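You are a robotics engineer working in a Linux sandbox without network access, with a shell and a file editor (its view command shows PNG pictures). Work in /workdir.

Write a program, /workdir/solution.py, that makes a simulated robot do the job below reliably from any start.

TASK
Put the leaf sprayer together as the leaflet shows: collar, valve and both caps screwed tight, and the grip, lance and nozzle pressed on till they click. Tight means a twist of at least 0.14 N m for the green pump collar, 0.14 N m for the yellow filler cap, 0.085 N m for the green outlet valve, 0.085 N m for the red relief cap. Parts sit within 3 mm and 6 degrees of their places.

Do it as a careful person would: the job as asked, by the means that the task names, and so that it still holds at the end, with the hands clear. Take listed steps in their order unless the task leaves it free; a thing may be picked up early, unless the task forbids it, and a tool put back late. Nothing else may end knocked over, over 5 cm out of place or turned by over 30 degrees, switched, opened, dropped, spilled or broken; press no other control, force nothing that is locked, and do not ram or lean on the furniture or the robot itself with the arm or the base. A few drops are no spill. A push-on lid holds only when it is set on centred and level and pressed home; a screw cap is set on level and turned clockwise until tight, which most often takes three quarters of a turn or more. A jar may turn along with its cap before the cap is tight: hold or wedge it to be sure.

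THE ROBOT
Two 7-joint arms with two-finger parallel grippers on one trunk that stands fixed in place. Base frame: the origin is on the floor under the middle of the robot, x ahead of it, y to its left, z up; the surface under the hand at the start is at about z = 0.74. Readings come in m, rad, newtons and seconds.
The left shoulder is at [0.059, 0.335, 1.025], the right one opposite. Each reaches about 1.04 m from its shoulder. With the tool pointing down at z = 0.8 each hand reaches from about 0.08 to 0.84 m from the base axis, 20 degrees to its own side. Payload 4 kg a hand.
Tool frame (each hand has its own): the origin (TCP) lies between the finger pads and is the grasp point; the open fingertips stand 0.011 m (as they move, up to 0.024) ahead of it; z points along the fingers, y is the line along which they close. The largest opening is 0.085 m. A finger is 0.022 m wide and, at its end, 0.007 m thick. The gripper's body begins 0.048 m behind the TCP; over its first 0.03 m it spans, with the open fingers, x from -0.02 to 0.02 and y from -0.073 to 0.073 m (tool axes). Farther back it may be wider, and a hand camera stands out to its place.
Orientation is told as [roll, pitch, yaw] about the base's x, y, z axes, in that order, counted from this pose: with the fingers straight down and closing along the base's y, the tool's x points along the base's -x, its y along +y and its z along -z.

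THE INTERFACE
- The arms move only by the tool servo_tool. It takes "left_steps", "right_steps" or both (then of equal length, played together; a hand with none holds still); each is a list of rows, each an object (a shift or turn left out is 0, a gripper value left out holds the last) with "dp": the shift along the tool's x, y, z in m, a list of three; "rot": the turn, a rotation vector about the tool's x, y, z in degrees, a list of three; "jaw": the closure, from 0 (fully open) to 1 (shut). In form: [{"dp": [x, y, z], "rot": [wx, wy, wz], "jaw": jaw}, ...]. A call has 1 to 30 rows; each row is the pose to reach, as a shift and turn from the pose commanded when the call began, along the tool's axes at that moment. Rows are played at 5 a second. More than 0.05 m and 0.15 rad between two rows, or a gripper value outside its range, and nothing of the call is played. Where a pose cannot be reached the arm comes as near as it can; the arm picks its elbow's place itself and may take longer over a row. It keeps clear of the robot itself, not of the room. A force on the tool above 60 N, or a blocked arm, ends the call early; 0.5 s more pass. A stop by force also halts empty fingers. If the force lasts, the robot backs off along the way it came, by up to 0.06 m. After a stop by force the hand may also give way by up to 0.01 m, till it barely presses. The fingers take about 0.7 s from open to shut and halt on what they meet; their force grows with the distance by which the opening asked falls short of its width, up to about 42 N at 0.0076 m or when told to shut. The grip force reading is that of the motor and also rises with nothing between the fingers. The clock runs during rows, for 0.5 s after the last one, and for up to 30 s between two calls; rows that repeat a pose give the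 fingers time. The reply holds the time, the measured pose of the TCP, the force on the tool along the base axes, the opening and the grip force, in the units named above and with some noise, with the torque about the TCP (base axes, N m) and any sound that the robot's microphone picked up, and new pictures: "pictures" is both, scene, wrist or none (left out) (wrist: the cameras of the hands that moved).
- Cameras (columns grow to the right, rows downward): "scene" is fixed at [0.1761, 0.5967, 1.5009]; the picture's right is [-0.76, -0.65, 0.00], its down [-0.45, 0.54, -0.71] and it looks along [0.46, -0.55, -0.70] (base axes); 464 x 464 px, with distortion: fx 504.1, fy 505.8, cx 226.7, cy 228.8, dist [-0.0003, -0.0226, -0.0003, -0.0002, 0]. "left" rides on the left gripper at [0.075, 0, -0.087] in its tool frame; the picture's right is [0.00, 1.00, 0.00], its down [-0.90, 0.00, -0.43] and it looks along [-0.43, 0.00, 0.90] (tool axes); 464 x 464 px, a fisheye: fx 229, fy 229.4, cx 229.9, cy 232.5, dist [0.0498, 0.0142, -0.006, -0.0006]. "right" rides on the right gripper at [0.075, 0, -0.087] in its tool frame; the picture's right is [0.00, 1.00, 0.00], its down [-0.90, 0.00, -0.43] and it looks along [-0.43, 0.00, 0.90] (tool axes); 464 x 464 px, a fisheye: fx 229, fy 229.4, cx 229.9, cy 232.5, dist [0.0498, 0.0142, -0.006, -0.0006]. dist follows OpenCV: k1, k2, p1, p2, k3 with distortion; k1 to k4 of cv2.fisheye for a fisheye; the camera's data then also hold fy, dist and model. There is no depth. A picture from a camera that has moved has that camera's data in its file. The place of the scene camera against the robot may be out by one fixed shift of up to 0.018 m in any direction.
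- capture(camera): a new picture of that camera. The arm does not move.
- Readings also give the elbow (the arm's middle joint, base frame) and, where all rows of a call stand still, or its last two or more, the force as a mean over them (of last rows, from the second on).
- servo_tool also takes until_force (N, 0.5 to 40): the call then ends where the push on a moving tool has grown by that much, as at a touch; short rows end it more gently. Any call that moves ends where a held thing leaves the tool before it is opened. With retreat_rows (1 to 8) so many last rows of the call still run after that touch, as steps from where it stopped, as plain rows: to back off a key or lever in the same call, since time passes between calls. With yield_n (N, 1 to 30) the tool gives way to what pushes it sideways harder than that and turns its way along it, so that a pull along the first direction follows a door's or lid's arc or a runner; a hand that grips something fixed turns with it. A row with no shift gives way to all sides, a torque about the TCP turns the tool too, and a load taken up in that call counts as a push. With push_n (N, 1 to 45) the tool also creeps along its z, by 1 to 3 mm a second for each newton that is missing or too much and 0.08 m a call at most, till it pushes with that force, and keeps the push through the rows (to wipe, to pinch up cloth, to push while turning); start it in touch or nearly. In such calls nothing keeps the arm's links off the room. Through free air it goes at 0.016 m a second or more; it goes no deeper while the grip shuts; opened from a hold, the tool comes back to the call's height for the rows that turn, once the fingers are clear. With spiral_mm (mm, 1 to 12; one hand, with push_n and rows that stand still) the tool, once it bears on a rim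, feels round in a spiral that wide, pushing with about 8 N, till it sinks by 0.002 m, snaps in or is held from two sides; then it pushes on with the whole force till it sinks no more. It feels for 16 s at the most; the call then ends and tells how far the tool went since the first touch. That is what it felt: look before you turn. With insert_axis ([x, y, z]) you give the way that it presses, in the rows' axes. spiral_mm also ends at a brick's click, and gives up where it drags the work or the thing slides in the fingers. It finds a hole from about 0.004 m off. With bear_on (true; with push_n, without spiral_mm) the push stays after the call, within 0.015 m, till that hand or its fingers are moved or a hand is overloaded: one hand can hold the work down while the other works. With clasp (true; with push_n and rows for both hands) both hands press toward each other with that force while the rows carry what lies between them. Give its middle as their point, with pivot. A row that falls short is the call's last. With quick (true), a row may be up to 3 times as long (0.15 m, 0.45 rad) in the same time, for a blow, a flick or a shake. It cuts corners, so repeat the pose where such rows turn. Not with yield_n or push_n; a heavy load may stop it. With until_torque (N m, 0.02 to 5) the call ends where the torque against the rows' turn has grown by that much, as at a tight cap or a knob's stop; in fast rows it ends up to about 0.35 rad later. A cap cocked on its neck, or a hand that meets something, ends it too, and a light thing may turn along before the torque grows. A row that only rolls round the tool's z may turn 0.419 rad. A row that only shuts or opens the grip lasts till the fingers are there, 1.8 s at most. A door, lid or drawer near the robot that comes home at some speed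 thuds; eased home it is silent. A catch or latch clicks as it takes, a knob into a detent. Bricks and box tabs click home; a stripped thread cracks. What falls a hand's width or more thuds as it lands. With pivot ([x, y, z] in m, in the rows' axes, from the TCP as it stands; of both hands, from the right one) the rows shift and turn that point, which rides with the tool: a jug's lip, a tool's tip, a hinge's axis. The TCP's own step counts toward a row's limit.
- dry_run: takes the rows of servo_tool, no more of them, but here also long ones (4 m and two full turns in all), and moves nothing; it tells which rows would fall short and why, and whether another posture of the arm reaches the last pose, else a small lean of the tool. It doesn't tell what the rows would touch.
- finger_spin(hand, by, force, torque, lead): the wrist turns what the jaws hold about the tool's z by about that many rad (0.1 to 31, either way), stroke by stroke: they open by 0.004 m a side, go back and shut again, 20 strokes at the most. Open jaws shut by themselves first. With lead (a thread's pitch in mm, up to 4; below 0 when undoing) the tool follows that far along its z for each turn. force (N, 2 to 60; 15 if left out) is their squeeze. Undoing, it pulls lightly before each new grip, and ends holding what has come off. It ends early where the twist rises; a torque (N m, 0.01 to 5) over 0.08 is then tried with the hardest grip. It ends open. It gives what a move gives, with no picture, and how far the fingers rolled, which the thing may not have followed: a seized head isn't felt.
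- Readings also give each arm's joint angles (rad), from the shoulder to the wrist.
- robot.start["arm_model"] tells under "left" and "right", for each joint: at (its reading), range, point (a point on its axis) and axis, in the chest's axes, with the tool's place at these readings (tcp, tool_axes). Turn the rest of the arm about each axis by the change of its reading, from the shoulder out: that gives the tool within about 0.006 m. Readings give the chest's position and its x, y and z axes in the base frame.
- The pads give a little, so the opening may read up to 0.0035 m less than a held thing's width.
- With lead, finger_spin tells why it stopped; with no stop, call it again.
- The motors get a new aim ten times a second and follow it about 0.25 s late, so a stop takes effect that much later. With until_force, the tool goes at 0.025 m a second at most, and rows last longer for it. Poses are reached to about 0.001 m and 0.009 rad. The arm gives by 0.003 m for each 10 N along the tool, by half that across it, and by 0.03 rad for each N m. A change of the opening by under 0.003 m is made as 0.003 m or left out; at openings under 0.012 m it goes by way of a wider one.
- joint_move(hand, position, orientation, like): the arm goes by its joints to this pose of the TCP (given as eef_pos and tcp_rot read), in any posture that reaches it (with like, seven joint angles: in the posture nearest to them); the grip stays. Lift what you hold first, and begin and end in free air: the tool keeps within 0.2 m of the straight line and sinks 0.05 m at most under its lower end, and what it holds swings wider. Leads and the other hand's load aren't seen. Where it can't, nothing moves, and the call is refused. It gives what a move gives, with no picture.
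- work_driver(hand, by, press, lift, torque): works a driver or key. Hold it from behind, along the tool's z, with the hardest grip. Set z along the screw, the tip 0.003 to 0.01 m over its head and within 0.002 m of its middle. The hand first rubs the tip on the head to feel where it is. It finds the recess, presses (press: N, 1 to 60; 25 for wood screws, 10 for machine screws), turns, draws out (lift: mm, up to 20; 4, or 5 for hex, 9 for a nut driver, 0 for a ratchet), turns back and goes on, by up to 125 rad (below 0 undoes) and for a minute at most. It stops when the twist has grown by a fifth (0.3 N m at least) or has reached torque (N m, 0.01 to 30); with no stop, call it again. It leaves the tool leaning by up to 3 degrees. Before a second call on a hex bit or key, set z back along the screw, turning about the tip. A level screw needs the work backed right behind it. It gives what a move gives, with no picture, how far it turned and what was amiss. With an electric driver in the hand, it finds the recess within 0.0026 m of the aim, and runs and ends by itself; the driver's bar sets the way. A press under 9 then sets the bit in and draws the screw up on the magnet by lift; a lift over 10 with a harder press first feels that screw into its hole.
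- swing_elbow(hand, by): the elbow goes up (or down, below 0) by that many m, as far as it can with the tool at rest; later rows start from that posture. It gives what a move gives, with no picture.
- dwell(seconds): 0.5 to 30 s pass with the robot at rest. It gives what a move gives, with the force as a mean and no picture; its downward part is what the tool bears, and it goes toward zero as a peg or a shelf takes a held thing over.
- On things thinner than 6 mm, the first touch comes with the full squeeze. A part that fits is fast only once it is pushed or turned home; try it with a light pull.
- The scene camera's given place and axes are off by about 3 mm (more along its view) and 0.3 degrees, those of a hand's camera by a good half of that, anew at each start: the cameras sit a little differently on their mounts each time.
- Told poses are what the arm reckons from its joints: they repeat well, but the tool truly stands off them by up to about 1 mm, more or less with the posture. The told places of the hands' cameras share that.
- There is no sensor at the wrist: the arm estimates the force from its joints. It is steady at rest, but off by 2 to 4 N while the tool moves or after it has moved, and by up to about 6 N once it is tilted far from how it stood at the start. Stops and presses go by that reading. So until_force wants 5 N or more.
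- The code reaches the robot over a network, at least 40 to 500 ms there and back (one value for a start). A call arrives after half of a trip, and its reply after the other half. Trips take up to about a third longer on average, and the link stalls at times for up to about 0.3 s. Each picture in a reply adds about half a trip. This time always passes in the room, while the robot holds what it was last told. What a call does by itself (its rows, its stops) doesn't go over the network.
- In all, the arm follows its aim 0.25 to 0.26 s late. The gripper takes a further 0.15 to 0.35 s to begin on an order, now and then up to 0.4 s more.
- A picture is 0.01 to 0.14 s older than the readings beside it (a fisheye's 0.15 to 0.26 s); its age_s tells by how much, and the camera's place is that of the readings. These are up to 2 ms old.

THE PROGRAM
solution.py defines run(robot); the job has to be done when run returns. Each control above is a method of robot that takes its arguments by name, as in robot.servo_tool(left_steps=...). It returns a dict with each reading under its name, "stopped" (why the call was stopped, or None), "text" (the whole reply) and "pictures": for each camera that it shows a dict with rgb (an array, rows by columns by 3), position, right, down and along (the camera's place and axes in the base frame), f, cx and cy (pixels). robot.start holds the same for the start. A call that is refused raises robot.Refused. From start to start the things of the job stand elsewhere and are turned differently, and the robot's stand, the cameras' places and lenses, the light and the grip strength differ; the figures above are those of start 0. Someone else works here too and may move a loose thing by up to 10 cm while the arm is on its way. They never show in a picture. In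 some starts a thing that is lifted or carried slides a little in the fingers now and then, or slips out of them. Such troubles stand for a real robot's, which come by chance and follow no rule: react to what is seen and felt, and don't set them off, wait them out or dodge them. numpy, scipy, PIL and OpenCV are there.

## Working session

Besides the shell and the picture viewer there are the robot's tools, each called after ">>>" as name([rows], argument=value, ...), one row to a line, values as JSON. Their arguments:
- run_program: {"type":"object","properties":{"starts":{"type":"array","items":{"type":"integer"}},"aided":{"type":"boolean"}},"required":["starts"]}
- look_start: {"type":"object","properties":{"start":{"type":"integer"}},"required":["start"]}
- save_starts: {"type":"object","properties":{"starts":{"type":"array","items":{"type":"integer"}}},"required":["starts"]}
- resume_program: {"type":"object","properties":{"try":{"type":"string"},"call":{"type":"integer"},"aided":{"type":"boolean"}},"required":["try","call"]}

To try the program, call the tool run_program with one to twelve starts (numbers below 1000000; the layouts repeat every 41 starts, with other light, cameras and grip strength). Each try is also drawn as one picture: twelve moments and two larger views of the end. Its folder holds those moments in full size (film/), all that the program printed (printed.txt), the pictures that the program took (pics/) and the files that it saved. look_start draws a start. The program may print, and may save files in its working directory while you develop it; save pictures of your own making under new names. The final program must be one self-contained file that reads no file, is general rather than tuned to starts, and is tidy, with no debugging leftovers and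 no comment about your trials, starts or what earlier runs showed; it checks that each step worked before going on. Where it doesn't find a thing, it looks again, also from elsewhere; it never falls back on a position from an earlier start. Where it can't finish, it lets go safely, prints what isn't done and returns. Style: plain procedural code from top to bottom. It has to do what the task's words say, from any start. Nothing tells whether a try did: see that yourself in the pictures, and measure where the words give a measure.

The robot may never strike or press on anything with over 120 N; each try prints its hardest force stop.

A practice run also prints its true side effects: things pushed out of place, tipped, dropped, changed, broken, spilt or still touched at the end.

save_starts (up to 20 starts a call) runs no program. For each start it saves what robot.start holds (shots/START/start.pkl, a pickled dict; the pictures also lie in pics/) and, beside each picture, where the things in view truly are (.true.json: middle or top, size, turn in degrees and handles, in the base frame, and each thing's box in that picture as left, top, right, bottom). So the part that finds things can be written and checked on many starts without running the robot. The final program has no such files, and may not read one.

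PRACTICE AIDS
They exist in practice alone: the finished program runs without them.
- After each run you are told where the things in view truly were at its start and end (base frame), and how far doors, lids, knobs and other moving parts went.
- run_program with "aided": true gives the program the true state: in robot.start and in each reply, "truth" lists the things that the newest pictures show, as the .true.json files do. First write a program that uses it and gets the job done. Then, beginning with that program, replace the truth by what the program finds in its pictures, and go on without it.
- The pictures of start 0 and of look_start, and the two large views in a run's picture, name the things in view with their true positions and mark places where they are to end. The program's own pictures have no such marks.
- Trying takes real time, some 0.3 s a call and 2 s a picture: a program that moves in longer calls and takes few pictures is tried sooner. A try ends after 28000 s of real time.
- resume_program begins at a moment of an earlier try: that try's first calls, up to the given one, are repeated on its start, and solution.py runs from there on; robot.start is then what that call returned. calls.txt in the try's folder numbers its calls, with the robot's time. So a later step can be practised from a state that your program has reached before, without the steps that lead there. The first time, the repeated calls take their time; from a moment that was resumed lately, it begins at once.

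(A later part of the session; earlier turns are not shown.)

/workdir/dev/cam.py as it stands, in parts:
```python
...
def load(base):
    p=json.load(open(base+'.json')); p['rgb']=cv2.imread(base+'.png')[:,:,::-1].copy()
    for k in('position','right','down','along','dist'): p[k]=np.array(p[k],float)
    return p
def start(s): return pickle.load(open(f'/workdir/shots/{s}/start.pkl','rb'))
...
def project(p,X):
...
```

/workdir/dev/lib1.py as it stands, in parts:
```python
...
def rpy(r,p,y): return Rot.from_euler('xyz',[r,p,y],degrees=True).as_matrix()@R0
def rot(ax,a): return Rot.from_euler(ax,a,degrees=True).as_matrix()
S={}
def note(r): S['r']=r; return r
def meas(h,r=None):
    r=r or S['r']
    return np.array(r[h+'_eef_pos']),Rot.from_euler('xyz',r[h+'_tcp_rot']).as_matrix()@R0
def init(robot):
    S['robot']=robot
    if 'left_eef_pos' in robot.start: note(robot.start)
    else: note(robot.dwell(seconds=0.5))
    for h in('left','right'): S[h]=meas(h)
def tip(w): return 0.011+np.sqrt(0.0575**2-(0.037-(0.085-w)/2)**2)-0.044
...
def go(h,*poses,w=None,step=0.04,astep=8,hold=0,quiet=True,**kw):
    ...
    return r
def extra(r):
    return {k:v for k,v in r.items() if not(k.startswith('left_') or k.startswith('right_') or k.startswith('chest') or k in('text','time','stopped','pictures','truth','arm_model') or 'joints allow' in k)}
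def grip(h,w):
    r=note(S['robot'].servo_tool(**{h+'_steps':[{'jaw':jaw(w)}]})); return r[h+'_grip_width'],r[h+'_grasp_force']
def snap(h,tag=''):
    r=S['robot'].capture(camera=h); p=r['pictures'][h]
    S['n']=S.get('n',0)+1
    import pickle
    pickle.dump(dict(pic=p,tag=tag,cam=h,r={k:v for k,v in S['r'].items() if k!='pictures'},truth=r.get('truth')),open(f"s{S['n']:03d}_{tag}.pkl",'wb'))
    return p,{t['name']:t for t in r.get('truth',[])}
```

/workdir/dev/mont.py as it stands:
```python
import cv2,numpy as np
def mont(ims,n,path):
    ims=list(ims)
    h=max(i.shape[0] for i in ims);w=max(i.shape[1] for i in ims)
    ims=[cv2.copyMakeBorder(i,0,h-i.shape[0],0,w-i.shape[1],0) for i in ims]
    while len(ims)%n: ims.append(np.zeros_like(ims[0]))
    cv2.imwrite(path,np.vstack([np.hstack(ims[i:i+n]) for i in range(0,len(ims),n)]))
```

```bash
cd /workdir
cat > dev/exp.py <<'E'
K=np.array([0.61,-0.0495,0.7486])
PORT=dict(pump=K+[0,.058,0],fill=K+[0,-.06,0],rel=K+[-.036,0,0],out=K+[.036,0,0])
def tell(h,*names):
    p,T=snap(h,'t')
    for n in names:
        t=T.get(n); print('   TRUE',n,t and (np.round((np.array(t['centre'])-K)*1000,1).tolist(),t['yaw'],t['tilt']))
    return T
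def pick(h,c,top,w,dep,yaw,wg=0,safe=0.95):
    R=rpy(0,0,yaw); p=np.array([c[0],c[1],top-dep+tip(w)])
    q,Q=S[h]
    go(h,([q[0],q[1],max(safe,q[2])],Q),([p[0],p[1],safe],R),(p+[0,0,.03],R),w=min(.085,w+.016)); go(h,(p,R),step=0.015)
    print('grip',grip(h,wg)); return p,R
def above(h,port,z,R,safe):
    q,Q=S[h]; go(h,([q[0],q[1],safe],Q),([port[0],port[1],safe],R),([port[0],port[1],z],R))
def down(h,dz,f=6,**kw):
    q,Q=S[h]; r=go(h,(q-[0,0,dz],Q),step=0.004,until_force=f,quiet=False,**kw); print('   z',round(meas(h)[0][2]-K[2],4)); return r
def up(h,dz,**kw):
    q,Q=S[h]; return go(h,(q+[0,0,dz],Q),**kw)
def show(h,r):
    note(r); S[h]=meas(h); print(h,'t',r['time'],((S[h][0]-K)*1000).round(1),r[h+'_tcp_rot'],'F',r[h+'_wrist_force'],'T',r[h+'_ft_torque'],'w',r[h+'_grip_width'],'j7',r[h+'_joint angles'][6],extra(r))
E
cat dev/lib1.py dev/exp.py > solution.py; cat >> solution.py <<'E'
def run(robot):
    init(robot)
    T={t['name']:t for t in robot.start['truth']}
    C=lambda n:np.array(T[n]['centre']); TOP=lambda n:T[n]['centre'][2]+T[n]['size'][2]/2
    go('right',([0.42,-0.4,1.05],rpy(0,0,-90)))
    h='left'; P=PORT['pump']
    p,R=pick(h,C('pump seal'),TOP('pump seal'),.043,.0065,90,wg=0.039)
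    up(h,.03); tell(h,'pump seal')
    z=K[2]+.115+(p[2]-0.7486)
    above(h,P,z+.012,R,.95); tell(h,'pump seal'); down(h,.014); tell(h,'pump seal'); print(grip(h,.06)); up(h,.04); tell(h,'pump seal','sprayer tank')
    p,R=pick(h,C('pump barrel'),TOP('pump barrel'),.042,.007,60)
    z=K[2]+.035+(p[2]-0.7486)
    up(h,.03); go(h,([.62,.11,.99],R))
    above(h,P,z+.092,R,1.0); tell(h,'pump barrel'); down(h,.096); tell(h,'pump barrel'); grip(h,.06); up(h,.04); tell(h,'pump barrel','pump seal','sprayer tank')
    p,R=pick(h,C('valve ball'),TOP('valve ball'),.019,.0125,90)
    above(h,P,K[2]+.131+.001+tip(.019),R,.95); tell(h,'valve ball'); print(grip(h,.03),extra(S['r'])); up(h,.03); tell(h,'valve ball')
    p,R=pick(h,C('pump plunger'),TOP('pump plunger'),.008,.02,60)
    z=K[2]+.131+(p[2]-0.7486)
    up(h,.03); go(h,([.60,.18,1.0],R))
    above(h,P,z+.005,R,1.01); tell(h,'pump plunger'); down(h,.082); tell(h,'pump plunger'); grip(h,.03); up(h,.04); tell(h,'pump plunger','valve ball','pump barrel','sprayer tank')
    p,R=pick(h,C('green pump collar'),TOP('green pump collar'),.054,.018,180)
    o=p[2]-0.7486
    above(h,P,K[2]+.172+o,R,.98); tell(h,'green pump collar'); down(h,.072); tell(h,'green pump collar','pump plunger')
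    for i in range(2):
        show(h,robot.finger_spin(hand=h,by=12,force=15,torque=0.2,lead=3)); tell(h,'green pump collar','sprayer tank')
E
```

```text
(no output)
```

>>> run_program(starts=[6], aided=true)

```text
start 6: the program ran to its end; ended at 115 s after 56 calls; force stops 0; side effects: spray collar is still touched; picture: runs/009_start6/film.png
truly, at the start (base frame, m): pump seal middle [0.468, 0.112, 0.753], turned -15.0 degrees; pump barrel middle [0.67, 0.13, 0.797], turned -90.0 degrees; valve ball middle [0.534, 0.159, 0.758], turned 82.0 degrees; pump plunger middle [0.67, 0.21, 0.803], turned -90.0 degrees; filler strainer middle [0.711, -0.316, 0.775], turned -117.0 degrees; dip tube middle [0.71, -0.4, 0.802], turned -90.0 degrees; nozzle filter middle [0.437, -0.275, 0.749], turned -152.0 degrees; relief poppet middle [0.461, 0.308, 0.763], turned 98.0 degrees; green pump collar middle [0.615, 0.305, 0.765], turned -21.0 degrees; black pump grip middle [0.584, 0.22, 0.763], turned 31.0 degrees; yellow filler cap middle [0.631, -0.496, 0.754], turned 108.0 degrees; green outlet valve middle [0.428, -0.404, 0.753], turned -43.0 degrees; brass lance middle [0.68, 0.29, 0.793], turned -90.0 degrees; orange nozzle middle [0.627, -0.401, 0.759], turned 78.0 degrees; red relief cap middle [0.488, -0.406, 0.763], turned -62.0 degrees; sprayer tank middle [0.61, -0.075, 0.81], turned -90.0 degrees
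truly, at the end (base frame, m): pump seal middle [0.466, 0.113, 0.753], turned -14.0 degrees; pump barrel middle [0.608, -0.005, 0.83], turned -84.0 degrees; filler strainer middle [0.711, -0.316, 0.775], turned -117.0 degrees; dip tube middle [0.71, -0.4, 0.802], turned -90.0 degrees; nozzle filter middle [0.437, -0.275, 0.749], turned -152.0 degrees; relief poppet middle [0.461, 0.308, 0.763], turned 98.0 degrees; green pump collar middle [0.614, 0.008, 0.893], turned 113.0 degrees; black pump grip middle [0.584, 0.22, 0.763], turned 31.0 degrees; yellow filler cap middle [0.631, -0.496, 0.754], turned 108.0 degrees; green outlet valve middle [0.428, -0.404, 0.753], turned -43.0 degrees; brass lance middle [0.68, 0.29, 0.793], turned -90.0 degrees; orange nozzle middle [0.627, -0.401, 0.759], turned 78.0 degrees; red relief cap middle [0.488, -0.406, 0.763], turned -62.0 degrees; sprayer tank middle [0.609, -0.088, 0.81], turned -89.0 degrees; sprayer board middle [0.61, -0.05, 0.759], turned -90.0 degrees; sprayer leaflet middle [0.872, 0.21, 0.873], turned -90.0 degrees
grip (0.04, 1.1)
   TRUE pump seal ([-142.0, 161.5, 31.4], -14.0, 0)
   TRUE pump seal ([-144.0, 162.5, 4.4], -14.0, 0)
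left t 15.8 err [ 0.  -0.1  0.7] 0.12 F [-1.9, 3.0, 2.6] T [-0.51, -0.3, 0.12] w 0.0392 None {}
   z 0.1378
   TRUE pump seal ([-144.0, 162.5, 4.4], -14.0, 0)
(0.0604, 0.1)
   TRUE pump seal ([-144.0, 162.5, 4.4], -14.0, 0)
   TRUE sprayer tank ([0.0, -25.5, 61.4], -90.0, 0)
grip (0.042, 28.6)
   TRUE pump barrel ([0.0, 57.5, 176.4], -90.0, 0)
left t 32.4 err [ 0.  -0.6  2.1] 0.21 F [-1.0, 2.0, 2.3] T [-0.46, 0.01, 0.09] w 0.042 None {}
   z 0.1449
   TRUE pump barrel ([0.0, 57.5, 81.4], -90.0, 0)
   TRUE pump barrel ([0.0, 57.5, 81.4], -90.0, 0)
   TRUE pump seal ([-144.0, 162.5, 4.4], -14.0, 0)
   TRUE sprayer tank ([0.0, -25.5, 61.4], -90.0, 0)
grip (0.0188, 28.8)
   TRUE valve ball ([0.0, 57.5, 135.4], 82.0, 0)
(0.0304, 0.0) {'heard': 'thud'}
   TRUE valve ball ([0.0, 58.5, 47.4], 82.0, 0)
grip (0.008, 28.7)
   TRUE pump plunger ([0.0, 58.5, 190.4], -90.0, 0)
left t 59.5 err [ 0.1 -0.7  1.9] 0.12 F [-1.0, 2.1, 3.3] T [-0.37, -0.07, 0.09] w 0.008 None {}
   z 0.1693
   TRUE pump plunger ([1.0, 57.5, 110.4], -90.0, 0)
   TRUE pump plunger ([5.0, 56.5, 110.4], -90.0, 6)
   TRUE valve ball ([-1.0, 58.5, 47.4], 83.0, 2)
   TRUE pump barrel ([0.0, 57.5, 81.4], -90.0, 0)
   TRUE sprayer tank ([0.0, -25.5, 61.4], -90.0, 0)
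grip (0.054, 28.7)
   TRUE green pump collar ([0.0, 57.5, 188.4], -21.0, 0)
left t 76.5 err [-0.5 -0.7 37.3] 0.21 F [-0.1, 0.0, 0.1] T [-0.03, 0.05, 0.1] w 0.054 stopped in row 11 (left hand): the force on the tool changed by as much as was asked; the commanded pose now lies on the row's line, as far along as the tool got {'stopped in row 11 (left hand)': "the force on the tool changed by as much as was asked; the commanded pose now lies on the row's line, as far along as the tool got"}
   z 0.1725
   TRUE green pump collar ([0.0, 56.5, 154.4], -21.0, 0)
   TRUE pump plunger ([5.0, 56.5, 110.4], -90.0, 6)
left t 112.6 [  0.2  58.4 197.5] [0.001, 0.005, 2.782] F [-1.4, 2.0, -2.3] T [-0.38, -0.2, 0.04] w 0.0 j7 -0.136 {'fingers rolled': 6.632, 'strokes': 3}
   TRUE green pump collar ([4.0, 57.5, 144.4], 113.0, 44)
   TRUE sprayer tank ([-1.0, -38.5, 61.4], -89.0, 0)
left t 114.9 [  0.2  58.4 197.5] [0.001, 0.005, 2.782] F [-1.5, 2.0, -2.3] T [-0.38, -0.23, 0.05] w 0.0 j7 -0.136 {'fingers rolled': 0.0, 'strokes': 0}
   TRUE green pump collar ([4.0, 57.5, 144.4], 113.0, 44)
   TRUE sprayer tank ([-1.0, -38.5, 61.4], -89.0, 0)
```

```bash
cd /workdir/runs/$(ls /workdir/runs | tail -1); pwd; cut -c1-700 printed.txt | head -42; tail -3 calls.txt
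```

```text
/workdir/runs/009_start6
grip (0.04, 1.1)
   TRUE pump seal ([-142.0, 161.5, 31.4], -14.0, 0)
   TRUE pump seal ([-144.0, 162.5, 4.4], -14.0, 0)
left t 15.8 err [ 0.  -0.1  0.7] 0.12 F [-1.9, 3.0, 2.6] T [-0.51, -0.3, 0.12] w 0.0392 None {}
   z 0.1378
   TRUE pump seal ([-144.0, 162.5, 4.4], -14.0, 0)
(0.0604, 0.1)
   TRUE pump seal ([-144.0, 162.5, 4.4], -14.0, 0)
   TRUE sprayer tank ([0.0, -25.5, 61.4], -90.0, 0)
grip (0.042, 28.6)
   TRUE pump barrel ([0.0, 57.5, 176.4], -90.0, 0)
left t 32.4 err [ 0.  -0.6  2.1] 0.21 F [-1.0, 2.0, 2.3] T [-0.46, 0.01, 0.09] w 0.042 None {}
   z 0.1449
   TRUE pump barrel ([0.0, 57.5, 81.4], -90.0, 0)
   TRUE pump barrel ([0.0, 57.5, 81.4], -90.0, 0)
   TRUE pump seal ([-144.0, 162.5, 4.4], -14.0, 0)
   TRUE sprayer tank ([0.0, -25.5, 61.4], -90.0, 0)
grip (0.0188, 28.8)
   TRUE valve ball ([0.0, 57.5, 135.4], 82.0, 0)
(0.0304, 0.0) {'heard': 'thud'}
   TRUE valve ball ([0.0, 58.5, 47.4], 82.0, 0)
grip (0.008, 28.7)
   TRUE pump plunger ([0.0, 58.5, 190.4], -90.0, 0)
left t 59.5 err [ 0.1 -0.7  1.9] 0.12 F [-1.0, 2.1, 3.3] T [-0.37, -0.07, 0.09] w 0.008 None {}
   z 0.1693
   TRUE pump plunger ([1.0, 57.5, 110.4], -90.0, 0)
   TRUE pump plunger ([5.0, 56.5, 110.4], -90.0, 6)
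   TRUE valve ball ([-1.0, 58.5, 47.4], 83.0, 2)
   TRUE pump barrel ([0.0, 57.5, 81.4], -90.0, 0)
   TRUE sprayer tank ([0.0, -25.5, 61.4], -90.0, 0)
grip (0.054, 28.7)
   TRUE green pump collar ([0.0, 57.5, 188.4], -21.0, 0)
left t 76.5 err [-0.5 -0.7 37.3] 0.21 F [-0.1, 0.0, 0.1] T [-0.03, 0.05, 0.1] w 0.054 stopped in row 11 (left hand): the force on the tool changed by as much as was asked; the commanded pose now lies on the row's line, as far along as the tool got {'stopped in row 11 (left hand)': "the force on the tool changed by as much as was asked; the commanded pose now lies on the row's line, as far along as the tool got"}
   z 0.1725
   TRUE green pump collar ([0.0, 56.5, 154.4], -21.0, 0)
   TRUE pump plunger ([5.0, 56.5, 110.4], -90.0, 6)
left t 112.6 [  0.2  58.4 197.5] [0.001, 0.005, 2.782] F [-1.4, 2.0, -2.3] T [-0.38, -0.2, 0.04] w 0.0 j7 -0.136 {'fingers rolled': 6.632, 'strokes': 3}
   TRUE green pump collar ([4.0, 57.5, 144.4], 113.0, 44)
   TRUE sprayer tank ([-1.0, -38.5, 61.4], -89.0, 0)
left t 114.9 [  0.2  58.4 197.5] [0.001, 0.005, 2.782] F [-1.5, 2.0, -2.3] T [-0.38, -0.23, 0.05] w 0.0 j7 -0.136 {'fingers rolled': 0.0, 'strokes': 0}
   TRUE green pump collar ([4.0, 57.5, 144.4], 113.0, 44)
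   TRUE sprayer tank ([-1.0, -38.5, 61.4], -89.0, 0)
54 112.8 s capture
55 114.9 s finger_spin
56 115.1 s capture
```

```bash
cd /workdir/runs && python3 - <<'E'
import sys; sys.path.insert(0,'/workdir/dev')
from prof import *
def crop(f,X=None,hw=75):
    d=pickle.load(open(f,'rb'));p=d['pic']
    if X is None:
        h=d['cam'] if f.endswith('_t.pkl') or 'own' in f else ('left' if d['cam']=='right' else 'right')
        t,R=meas(h,d['r']); X=t+0.04*R[:,2]
    u,v=project(p,X).astype(int)
    im=p['rgb'][max(0,v-hw):v+hw,u-hw:u+hw,::-1]; return cv2.resize((255*(im/255.)**0.8).astype(np.uint8),(450,450),interpolation=cv2.INTER_CUBIC)
ims=[crop(glob.glob(f'007_start40/s*pump-seal_{k}.pkl')[0]) for k in('obl','bot')]
fs=sorted(glob.glob('009_start6/s*.pkl'))
ims+=[crop(fs[i],hw=100) for i in(0,4,7,9,11,13)]
mont(ims,4,'/workdir/dev/a.png')
E
```

```text
(no output)
```

View /workdir/dev/a.png

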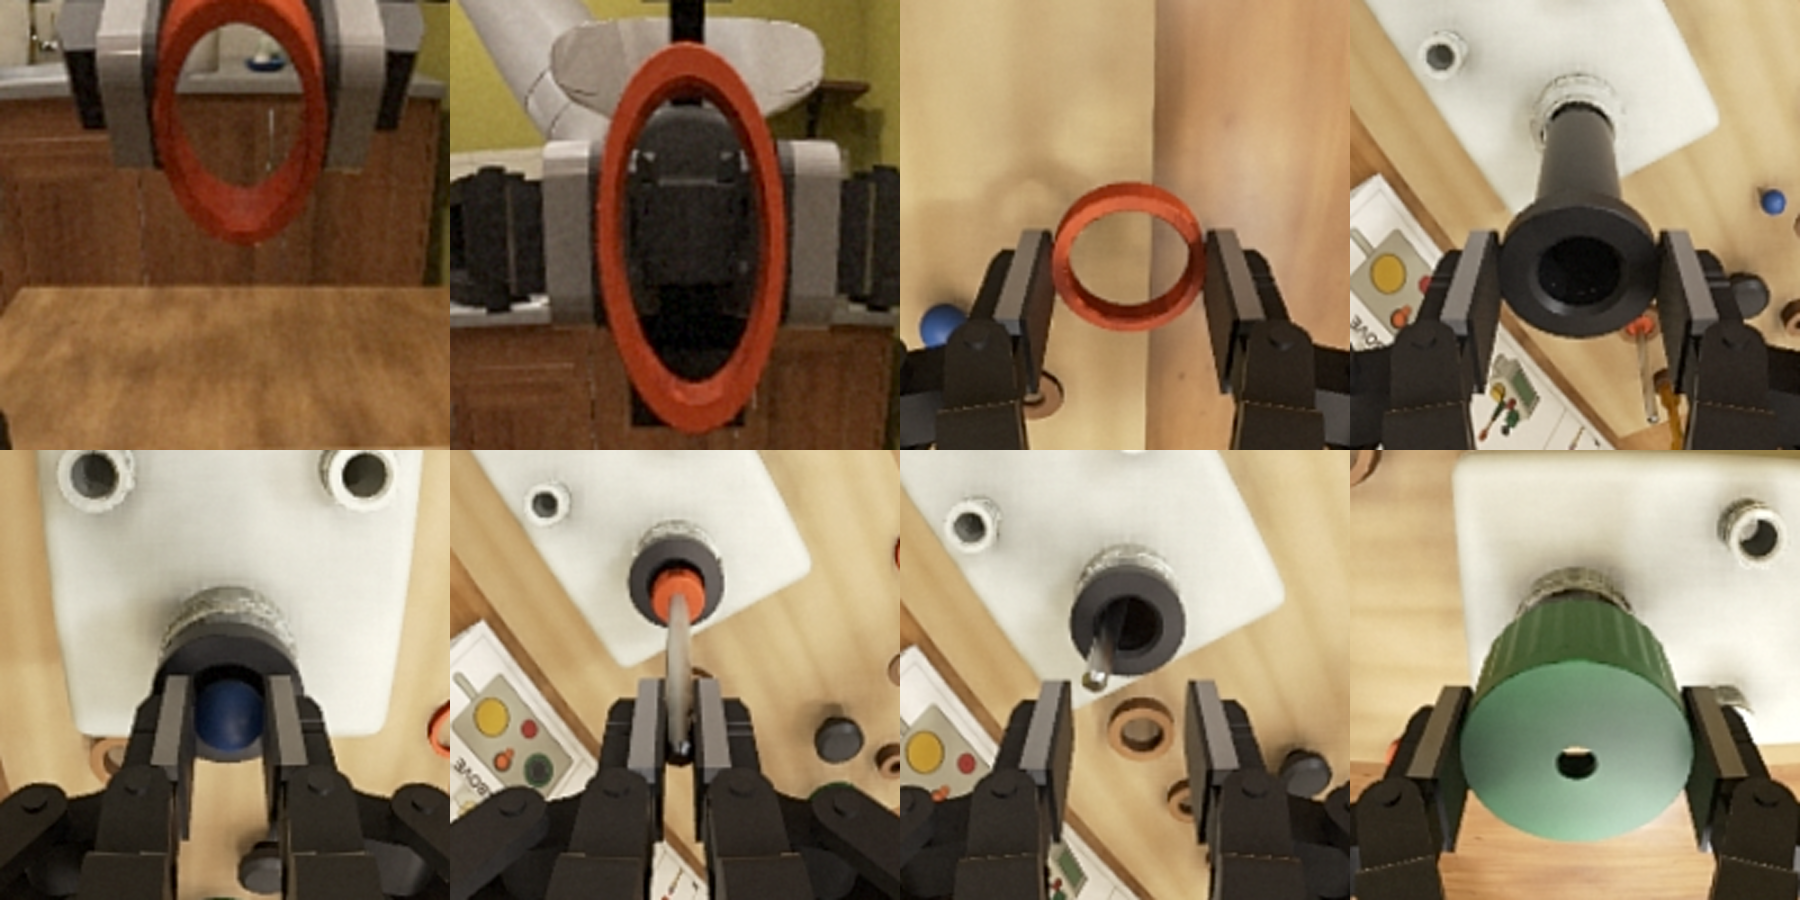

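```bash
cd /workdir && cat dev/lib1.py dev/exp.py > solution.py; cat >> solution.py <<'E'
def run(robot):
    init(robot)
    T={t['name']:t for t in robot.start['truth']}
    C=lambda n:np.array(T[n]['centre']); TOP=lambda n:T[n]['centre'][2]+T[n]['size'][2]/2
    go('right',([0.42,-0.4,1.05],rpy(0,0,-90)))
    h='left'; P=PORT['pump']
    p,R=pick(h,C('pump seal'),TOP('pump seal'),.043,.0075,90,wg=0.032)
    up(h,.03); tell(h,'pump seal')
    z=K[2]+.115+(p[2]-0.7486)
    above(h,P,z+.012,R,.95); tell(h,'pump seal'); down(h,.012); tell(h,'pump seal'); print(grip(h,.06)); up(h,.04); tell(h,'pump seal','sprayer tank')
    p,R=pick(h,C('pump barrel'),TOP('pump barrel'),.042,.007,60)
    z=K[2]+.035+(p[2]-0.7486)
    up(h,.03); go(h,([.62,.11,.99],R))
    above(h,P,z+.092,R,1.0);  down(h,.096);  grip(h,.06); up(h,.04); tell(h,'pump barrel','pump seal','sprayer tank')
    p,R=pick(h,C('valve ball'),TOP('valve ball'),.019,.0125,90)
    above(h,P,K[2]+.131+.001+tip(.019),R,.95); print(grip(h,.03),extra(S['r'])); up(h,.03)
    p,R=pick(h,C('pump plunger'),TOP('pump plunger'),.008,.02,60)
    z=K[2]+.131+(p[2]-0.7486)
    up(h,.03); go(h,([.60,.18,1.0],R))
    above(h,P,z+.005,R,1.01); down(h,.079)
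    q,Q=S[h]; c=P+[0,0,.062]; M=rot('y',-4.5); go(h,(c+M@(q-c),M@Q),astep=2,quiet=False)
    grip(h,.03); up(h,.04); T2=tell(h,'pump plunger','valve ball','pump barrel','sprayer tank')
    p,R=pick(h,C('green pump collar'),TOP('green pump collar'),.054,.018,180)
    o=p[2]-0.7486; print('o',o)
    above(h,P+[-.0095,0,0],K[2]+.172+o,R,.98); tell(h,'green pump collar','pump plunger'); down(h,.038); tell(h,'green pump collar','pump plunger')
    q,Q=S[h]; go(h,([P[0],P[1],q[2]],Q),step=.003,quiet=False);  tell(h,'green pump collar','pump plunger')
    down(h,.035); tell(h,'green pump collar','pump plunger')
    for i in range(2):
        show(h,robot.finger_spin(hand=h,by=12,force=15,torque=0.2,lead=3)); tell(h,'green pump collar','sprayer tank')
E
```

```text
(no output)
```

>>> run_program(starts=[6], aided=true)

```text
start 6: the program ran to its end; ended at 151 s after 55 calls; force stops 0; side effects: none; picture: runs/010_start6/film.png
truly, at the start (base frame, m): pump seal middle [0.468, 0.112, 0.753], turned -15.0 degrees; pump barrel middle [0.67, 0.13, 0.797], turned -90.0 degrees; valve ball middle [0.534, 0.159, 0.758], turned 82.0 degrees; pump plunger middle [0.67, 0.21, 0.803], turned -90.0 degrees; filler strainer middle [0.711, -0.316, 0.775], turned -117.0 degrees; dip tube middle [0.71, -0.4, 0.802], turned -90.0 degrees; nozzle filter middle [0.437, -0.275, 0.749], turned -152.0 degrees; relief poppet middle [0.461, 0.308, 0.763], turned 98.0 degrees; green pump collar middle [0.615, 0.305, 0.765], turned -21.0 degrees; black pump grip middle [0.584, 0.22, 0.763], turned 31.0 degrees; yellow filler cap middle [0.631, -0.496, 0.754], turned 108.0 degrees; green outlet valve middle [0.428, -0.404, 0.753], turned -43.0 degrees; brass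 lance middle [0.68, 0.29, 0.793], turned -90.0 degrees; orange nozzle middle [0.627, -0.401, 0.759], turned 78.0 degrees; red relief cap middle [0.488, -0.406, 0.763], turned -62.0 degrees; sprayer tank middle [0.61, -0.075, 0.81], turned -90.0 degrees
truly, at the end (base frame, m): pump seal middle [0.453, 0.108, 0.751], turned 27.0 degrees; pump plunger middle [0.611, 0.01, 0.86], turned -67.0 degrees; filler strainer middle [0.711, -0.316, 0.775], turned -117.0 degrees; dip tube middle [0.71, -0.4, 0.802], turned -90.0 degrees; nozzle filter middle [0.437, -0.275, 0.749], turned -152.0 degrees; relief poppet middle [0.461, 0.308, 0.763], turned 98.0 degrees; green pump collar middle [0.61, 0.01, 0.876], turned 146.0 degrees; black pump grip middle [0.584, 0.22, 0.763], turned 31.0 degrees; yellow filler cap middle [0.631, -0.496, 0.754], turned 108.0 degrees; green outlet valve middle [0.428, -0.404, 0.753], turned -43.0 degrees; brass lance middle [0.68, 0.29, 0.793], turned -90.0 degrees; orange nozzle middle [0.627, -0.401, 0.759], turned 78.0 degrees; red relief cap middle [0.488, -0.406, 0.763], turned -62.0 degrees; sprayer tank middle [0.61, -0.074, 0.81], turned -90.0 degrees; sprayer board middle [0.61, -0.05, 0.759], turned -90.0 degrees; sprayer leaflet middle [0.872, 0.21, 0.873], turned -90.0 degrees
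 the row's line, as far along as the tool got {'stopped in row 6 (left hand)': "the force on the tool changed by as much as was asked; the commanded pose now lies on the row's line, as far along as the tool got"}
   z 0.2386
left t 58.0 err [ 0.4 -0.1  0.4] 0.33 F [1.9, 0.2, -1.2] T [-0.05, 0.14, 0.11] w 0.008 None {}
   TRUE pump plunger ([-7.0, 60.5, 111.4], -88.0, 6)
   TRUE valve ball ([-4.0, 57.5, 47.4], 84.0, 13)
   TRUE pump barrel ([-3.0, 58.5, 81.4], -89.0, 0)
   TRUE sprayer tank ([-1.0, -25.5, 61.4], -89.0, 0)
grip (0.054, 28.6)
o 0.035229166503893405
   TRUE green pump collar ([-10.0, 57.5, 189.4], -21.0, 0)
   TRUE pump plunger ([-7.0, 60.5, 111.4], -88.0, 6)
left t 75.6 err [ 0.8 -0.3  4.1] 0.34 F [-1.8, 1.6, -0.8] T [-0.22, -0.3, 0.06] w 0.054 stopped in row 10 (left hand): the force on the tool changed by as much as was asked; the commanded pose now lies on the row's line, as far along as the tool got {'stopped in row 10 (left hand)': "the force on the tool changed by as much as was asked; the commanded pose now lies on the row's line, as far along as the tool got"}
   z 0.1733
   TRUE green pump collar ([-9.0, 57.5, 154.4], -21.0, 0)
   TRUE pump plunger ([-7.0, 60.5, 110.4], -87.0, 6)
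left t 77.0 err [-0.2 -0.3  0.6] 0.0 F [-0.4, 2.3, -1.5] T [-0.48, -0.1, -0.04] w 0.054 None {}
   TRUE green pump collar ([-1.0, 57.5, 155.4], -21.0, 0)
   TRUE pump plunger ([-3.0, 60.5, 111.4], -87.0, 3)
left t 78.3 err [ 0.  -0.3 35.6] 0.0 F [-1.2, -0.1, -1.9] T [-0.13, -0.2, 0.05] w 0.054 stopped in row 3 (left hand): the force on the tool changed by as much as was asked; the commanded pose now lies on the row's line, as far along as the tool got {'stopped in row 3 (left hand)': "the force on the tool changed by as much as was asked; the commanded pose now lies on the row's line, as far along as the tool got"}
   z 0.1739
   TRUE green pump collar ([0.0, 57.5, 155.4], -21.0, 0)
   TRUE pump plunger ([-3.0, 60.5, 110.4], -87.0, 3)
left t 102.6 [  0.7  58.5 170.7] [-0.005, -0.005, 2.793] F [-1.2, 1.4, 1.5] T [-0.3, -0.17, 0.14] w 0.008 j7 -0.157 {'fingers rolled': 3.491, 'strokes': 2}
   TRUE green pump collar ([-2.0, 58.5, 127.4], 147.0, 0)
   TRUE sprayer tank ([-1.0, -24.5, 61.4], -89.0, 0)
left t 150.5 [  0.8  58.8 169.5] [0.01, -0.007, 0.218] F [-0.6, 0.4, 0.8] T [-0.13, -0.13, -0.06] w 0.0136 j7 2.197 {'fingers rolled': 12.008, 'strokes': 5}
   TRUE green pump collar ([0.0, 59.5, 127.4], 146.0, 0)
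   TRUE sprayer tank ([0.0, -24.5, 61.4], -90.0, 0)
```

```bash
cd /workdir/runs/010_start6; cut -c1-200 printed.txt | head -20
```

```text
grip (0.0324, 1.7)
   TRUE pump seal ([-142.0, 161.5, 29.4], -13.0, 1)
   TRUE pump seal ([-157.0, 157.5, 2.4], 27.0, 19)
left t 16.6 err [ 0.  -0.5  6.4] 0.24 F [-0.7, 1.2, -1.2] T [-0.25, 0.0, 0.0] w 0.032 stopped in row 3 (left hand): the force on the tool changed by as much as was asked; the commanded pose now lies o
   z 0.1445
   TRUE pump seal ([-157.0, 157.5, 2.4], 27.0, 19)
(0.06, 0.1)
   TRUE pump seal ([-157.0, 157.5, 2.4], 27.0, 19)
   TRUE sprayer tank ([0.0, -25.5, 61.4], -90.0, 0)
grip (0.042, 28.6)
left t 33.5 err [-0.9  0.3  2.7] 0.31 F [0.3, -1.0, 1.7] T [0.0, -0.1, 0.15] w 0.042 stopped in row 24 (left hand): the force on the tool changed by as much as was asked; the commanded pose now lies o
   z 0.1455
   TRUE pump barrel ([-1.0, 58.5, 81.4], -90.0, 0)
   TRUE pump seal ([-157.0, 157.5, 2.4], 27.0, 19)
   TRUE sprayer tank ([0.0, -25.5, 61.4], -90.0, 0)
grip (0.0188, 28.4)
(0.0304, 0.1) {'heard': 'thud'}
grip (0.008, 29.1)
left t 56.7 err [-0.1  0.5 68.2] 0.13 F [-1.4, -0.3, -2.7] T [-0.01, -0.1, 0.18] w 0.008 stopped in row 6 (left hand): the force on the tool changed by as much as was asked; the commanded pose now lie
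   z 0.2386
```

```bash
cd /workdir && sed -i 's/^def extra(r):/def extra(r):\n    r={k:v for k,v in r.items() if not k.startswith("stopped in")}/; s/r\[.stopped.\],extra(r))/(r["stopped"] or "")[:75],extra(r))/' dev/lib1.py && cat >> dev/exp.py <<'E'
def push(h,n=10,sp=4,rows=10,**kw):
    if sp: kw['spiral_mm']=sp
    r=S['robot'].servo_tool(**{h+'_steps':[{'dp':[0,0,0]}]*rows},push_n=n,**kw); show(h,r); return r
E
cat dev/lib1.py dev/exp.py > solution.py; cat >> solution.py <<'E'
def run(robot):
    init(robot)
    T={t['name']:t for t in robot.start['truth']}
    C=lambda n:np.array(T[n]['centre']); TOP=lambda n:T[n]['centre'][2]+T[n]['size'][2]/2
    go('right',([0.42,-0.4,1.05],rpy(0,0,-90)))
    h='left'; P=PORT['pump']; off=np.array([-0.0175,0,0])
    p,R=pick(h,C('pump seal')+off,TOP('pump seal'),.002,.005,90)
    up(h,.03); tell(h,'pump seal')
    z=K[2]+.115+(p[2]-0.7486)
    above(h,P+off,z+.012,R,.95); tell(h,'pump seal'); down(h,.012); tell(h,'pump seal'); print(grip(h,.016)); up(h,.04); tell(h,'pump seal','sprayer tank')
    p,R=pick(h,C('pump barrel'),TOP('pump barrel'),.042,.007,60)
    z=K[2]+.035+(p[2]-0.7486)
    up(h,.03); go(h,([.62,.11,.99],R))
    above(h,P,z+.092,R,1.0);  down(h,.096);  grip(h,.06); up(h,.04); tell(h,'pump barrel','pump seal','sprayer tank')
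    p,R=pick(h,C('valve ball'),TOP('valve ball'),.019,.0125,90)
    above(h,P,K[2]+.131+.001+tip(.019),R,.95); print(grip(h,.03),extra(S['r'])); up(h,.03)
    p,R=pick(h,C('pump plunger'),TOP('pump plunger'),.008,.02,60)
    z=K[2]+.131+(p[2]-0.7486)
    up(h,.03); go(h,([.60,.18,1.0],R))
    above(h,P+[.002,.002,0],z+.005,R,1.01); down(h,.015); tell(h,'pump plunger','pump barrel'); push(h,10,4); tell(h,'pump plunger','pump barrel','sprayer tank'); down(h,.07)
    q,Q=S[h]; c=P+[0,0,.062]; M=rot('y',-4.5); go(h,(c+M@(q-c),M@Q),astep=2,quiet=False)
    grip(h,.03); up(h,.04); T2=tell(h,'pump plunger','valve ball','pump barrel','sprayer tank')
    b=np.array(T2['valve ball']['centre']); e=np.array(T2['pump plunger']['centre'])-b; top=b+e*2.1; print(top-K)
    p,R=pick(h,C('green pump collar'),TOP('green pump collar'),.054,.018,180)
    o=p[2]-0.7486; print('o',o)
    above(h,top,K[2]+.172+o,R,.98); tell(h,'green pump collar','pump plunger'); down(h,.039); tell(h,'green pump collar','pump plunger')
    if S[h][0][2]-o-K[2]>.136: push(h,8,5); tell(h,'green pump collar','pump plunger')
E
```

```text
(no output)
```

>>> run_program(starts=[6], aided=true)

```text
start 6: the program ran to its end; ended at 98 s after 51 calls; force stops 0; side effects: spray collar is still touched; picture: runs/011_start6/film.png
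truly, at the start (base frame, m): pump seal middle [0.468, 0.112, 0.753], turned -15.0 degrees; pump barrel middle [0.67, 0.13, 0.797], turned -90.0 degrees; valve ball middle [0.534, 0.159, 0.758], turned 82.0 degrees; pump plunger middle [0.67, 0.21, 0.803], turned -90.0 degrees; filler strainer middle [0.711, -0.316, 0.775], turned -117.0 degrees; dip tube middle [0.71, -0.4, 0.802], turned -90.0 degrees; nozzle filter middle [0.437, -0.275, 0.749], turned -152.0 degrees; relief poppet middle [0.461, 0.308, 0.763], turned 98.0 degrees; green pump collar middle [0.615, 0.305, 0.765], turned -21.0 degrees; black pump grip middle [0.584, 0.22, 0.763], turned 31.0 degrees; yellow filler cap middle [0.631, -0.496, 0.754], turned 108.0 degrees; green outlet valve middle [0.428, -0.404, 0.753], turned -43.0 degrees; brass lance middle [0.68, 0.29, 0.793], turned -90.0 degrees; orange nozzle middle [0.627, -0.401, 0.759], turned 78.0 degrees; red relief cap middle [0.488, -0.406, 0.763], turned -62.0 degrees; sprayer tank middle [0.61, -0.075, 0.81], turned -90.0 degrees
truly, at the end (base frame, m): pump seal middle [0.61, 0.007, 0.868], turned -18.0 degrees; pump barrel middle [0.611, 0.008, 0.832], turned -90.0 degrees; pump plunger middle [0.608, 0.011, 0.861], turned -83.0 degrees; filler strainer middle [0.711, -0.316, 0.775], turned -117.0 degrees; dip tube middle [0.71, -0.4, 0.802], turned -90.0 degrees; nozzle filter middle [0.437, -0.275, 0.749], turned -152.0 degrees; relief poppet middle [0.461, 0.308, 0.763], turned 98.0 degrees; green pump collar middle [0.606, 0.014, 0.898], turned -22.0 degrees; black pump grip middle [0.584, 0.22, 0.763], turned 31.0 degrees; yellow filler cap middle [0.631, -0.496, 0.754], turned 108.0 degrees; green outlet valve middle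 [0.428, -0.404, 0.753], turned -43.0 degrees; brass lance middle [0.68, 0.29, 0.793], turned -90.0 degrees; orange nozzle middle [0.627, -0.401, 0.759], turned 78.0 degrees; red relief cap middle [0.488, -0.406, 0.763], turned -62.0 degrees; sprayer tank middle [0.611, -0.076, 0.81], turned -90.0 degrees; sprayer board middle [0.61, -0.05, 0.759], turned -90.0 degrees
  TRUE pump seal ([0.0, 57.5, 132.4], -18.0, 4)
left t 15.9 err [-0.4  0.2  3.5] 0.28 F [-1.3, 1.4, 1.1] T [-0.29, -0.07, 0.04] w 0.008 stopped in row 3 (left hand): the force on the tool changed by as much as w {}
   z 0.1462
   TRUE pump seal ([0.0, 57.5, 123.4], -18.0, 4)
(0.0159, 0.0)
   TRUE pump seal ([0.0, 57.5, 119.4], -18.0, 0)
   TRUE sprayer tank ([0.0, -25.5, 61.4], -90.0, 0)
grip (0.042, 28.8)
left t 32.4 err [ 0.  -0.3  3.4] 0.31 F [-0.8, 0.8, 3.0] T [-0.04, 0.16, 0.0] w 0.042  {}
   z 0.1462
   TRUE pump barrel ([1.0, 58.5, 83.4], -90.0, 0)
   TRUE pump seal ([0.0, 57.5, 119.4], -18.0, 0)
   TRUE sprayer tank ([0.0, -25.5, 61.4], -90.0, 0)
grip (0.0188, 28.8)
(0.0304, 0.1) {'heard': 'thud'}
grip (0.008, 28.8)
left t 56.0 err [-0.2  0.4  6.4] 0.33 F [0.2, 1.1, -3.3] T [-0.19, 0.12, 0.08] w 0.008 stopped in row 4 (left hand): the force on the tool changed by as much as w {}
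   z 0.2408
   TRUE pump plunger ([2.0, 59.5, 183.4], -90.0, 1)
   TRUE pump barrel ([1.0, 58.5, 83.4], -90.0, 0)
left t 78.1 [  1.8  59.7 167.4] [-0.015, 0.004, 1.054] F [-1.3, -0.7, 6.0] T [-0.17, -0.25, 0.09] w 0.008 j7 1.457 {'the left tool went since the first touch': [0.0001, 0.0003, -0.002]}
   TRUE pump plunger ([3.0, 58.5, 111.4], -81.0, 3)
   TRUE pump barrel ([3.0, 55.5, 83.4], -90.0, 0)
   TRUE sprayer tank ([2.0, -28.5, 61.4], -90.0, 0)
left t 79.5 err [ 0.4  0.1 70.5] 0.52 F [0.6, -0.2, -0.4] T [-0.35, 0.0, 0.02] w 0.008 stopped in row 3 (left hand): the force on the tool changed by as much as w {}
   z 0.1679
left t 80.7 err [-0.9  1.2 -0. ] 0.61 F [2.9, 1.5, 0.7] T [-0.34, 0.04, -0.05] w 0.008  {}
left t 82.7 err [-1.7  1.1 -1.7] 0.65 F [-1.2, 1.7, -1.7] T [-0.35, -0.18, 0.09] w 0.0296  {}
   TRUE pump plunger ([-3.0, 60.5, 112.4], -83.0, 6)
   TRUE valve ball ([1.0, 57.5, 48.4], 83.0, 5)
   TRUE pump barrel ([1.0, 57.5, 83.4], -90.0, 0)
   TRUE sprayer tank ([1.0, -26.5, 61.4], -90.0, 0)
[-0.0074  0.0638  0.1828]
left t 88.3 err [-2.3  2.1  2.2] 0.6 F [-0.7, 0.9, -1.5] T [-0.31, -0.12, 0.01] w 0.0696  {}
left t 89.4 err [-3.   2.9  1.2] 0.68 F [-0.3, 0.6, 0.5] T [-0.11, -0.04, 0.0] w 0.0696  {}
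grip (0.054, 28.1)
o 0.035229166503893405
   TRUE green pump collar ([-4.0, 62.5, 187.4], -22.0, 1)
   TRUE pump plunger ([-3.0, 59.5, 112.4], -83.0, 6)
left t 97.3 err [ 0.2 -0.1  0.1] 0.44 F [-0.7, 1.1, -0.2] T [-0.16, -0.1, -0.05] w 0.054  {}
   z 0.1683
   TRUE green pump collar ([-4.0, 63.5, 149.4], -22.0, 1)
   TRUE pump plunger ([-2.0, 60.5, 112.4], -83.0, 5)
```

```bash
cd /workdir/runs/$(ls /workdir/runs | tail -1); pwd; cut -c1-400 printed.txt | head -22; tail -3 calls.txt
```

```text
/workdir/runs/011_start6
grip (0.008, 28.8)
   TRUE pump seal ([-142.0, 160.5, 35.4], -18.0, 4)
   TRUE pump seal ([0.0, 57.5, 132.4], -18.0, 4)
left t 15.9 err [-0.4  0.2  3.5] 0.28 F [-1.3, 1.4, 1.1] T [-0.29, -0.07, 0.04] w 0.008 stopped in row 3 (left hand): the force on the tool changed by as much as w {}
   z 0.1462
   TRUE pump seal ([0.0, 57.5, 123.4], -18.0, 4)
(0.0159, 0.0)
   TRUE pump seal ([0.0, 57.5, 119.4], -18.0, 0)
   TRUE sprayer tank ([0.0, -25.5, 61.4], -90.0, 0)
grip (0.042, 28.8)
left t 32.4 err [ 0.  -0.3  3.4] 0.31 F [-0.8, 0.8, 3.0] T [-0.04, 0.16, 0.0] w 0.042  {}
   z 0.1462
   TRUE pump barrel ([1.0, 58.5, 83.4], -90.0, 0)
   TRUE pump seal ([0.0, 57.5, 119.4], -18.0, 0)
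   TRUE sprayer tank ([0.0, -25.5, 61.4], -90.0, 0)
grip (0.0188, 28.8)
(0.0304, 0.1) {'heard': 'thud'}
grip (0.008, 28.8)
left t 56.0 err [-0.2  0.4  6.4] 0.33 F [0.2, 1.1, -3.3] T [-0.19, 0.12, 0.08] w 0.008 stopped in row 4 (left hand): the force on the tool changed by as much as w {}
   z 0.2408
   TRUE pump plunger ([2.0, 59.5, 183.4], -90.0, 1)
   TRUE pump barrel ([1.0, 58.5, 83.4], -90.0, 0)
49 94.6 s capture
50 97.3 s servo_tool
51 97.5 s capture
```

```bash
cd /workdir
cat dev/lib1.py dev/exp.py > solution.py; cat >> solution.py <<'E'
def run(robot):
    init(robot)
    h='left'; P=PORT['pump']+[.001,-.001,0]
    q,Q=S[h]; go(h,([P[0],P[1],q[2]],rpy(0,0,179)),step=.003,quiet=False);  tell(h,'green pump collar','pump plunger')
    down(h,.035); tell(h,'green pump collar','pump plunger')
    for i in range(2):
        r=robot.finger_spin(hand=h,by=12,force=15,torque=0.2,lead=3); show(h,r); tell(h,'green pump collar','sprayer tank')
    print(r['text'][-600:])
    grip(h,.075); up(h,.06)
    p,R=pick(h,[0.584, 0.22, 0.763],0.7776,.04,.014,180)
    o=p[2]-0.7486; T=tell(h,'pump plunger','sprayer tank','green pump collar'); 
    above(h,P,K[2]+.172+o,R,.98); tell(h,'black pump grip','pump plunger'); down(h,.02); tell(h,'black pump grip','pump plunger')
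    for f in (10,15,20,25):
        push(h,f,0); tell(h,'black pump grip','pump plunger')
    grip(h,.06); up(h,.04);  tell(h,'black pump grip','pump plunger')
E
```

```text
(no output)
```

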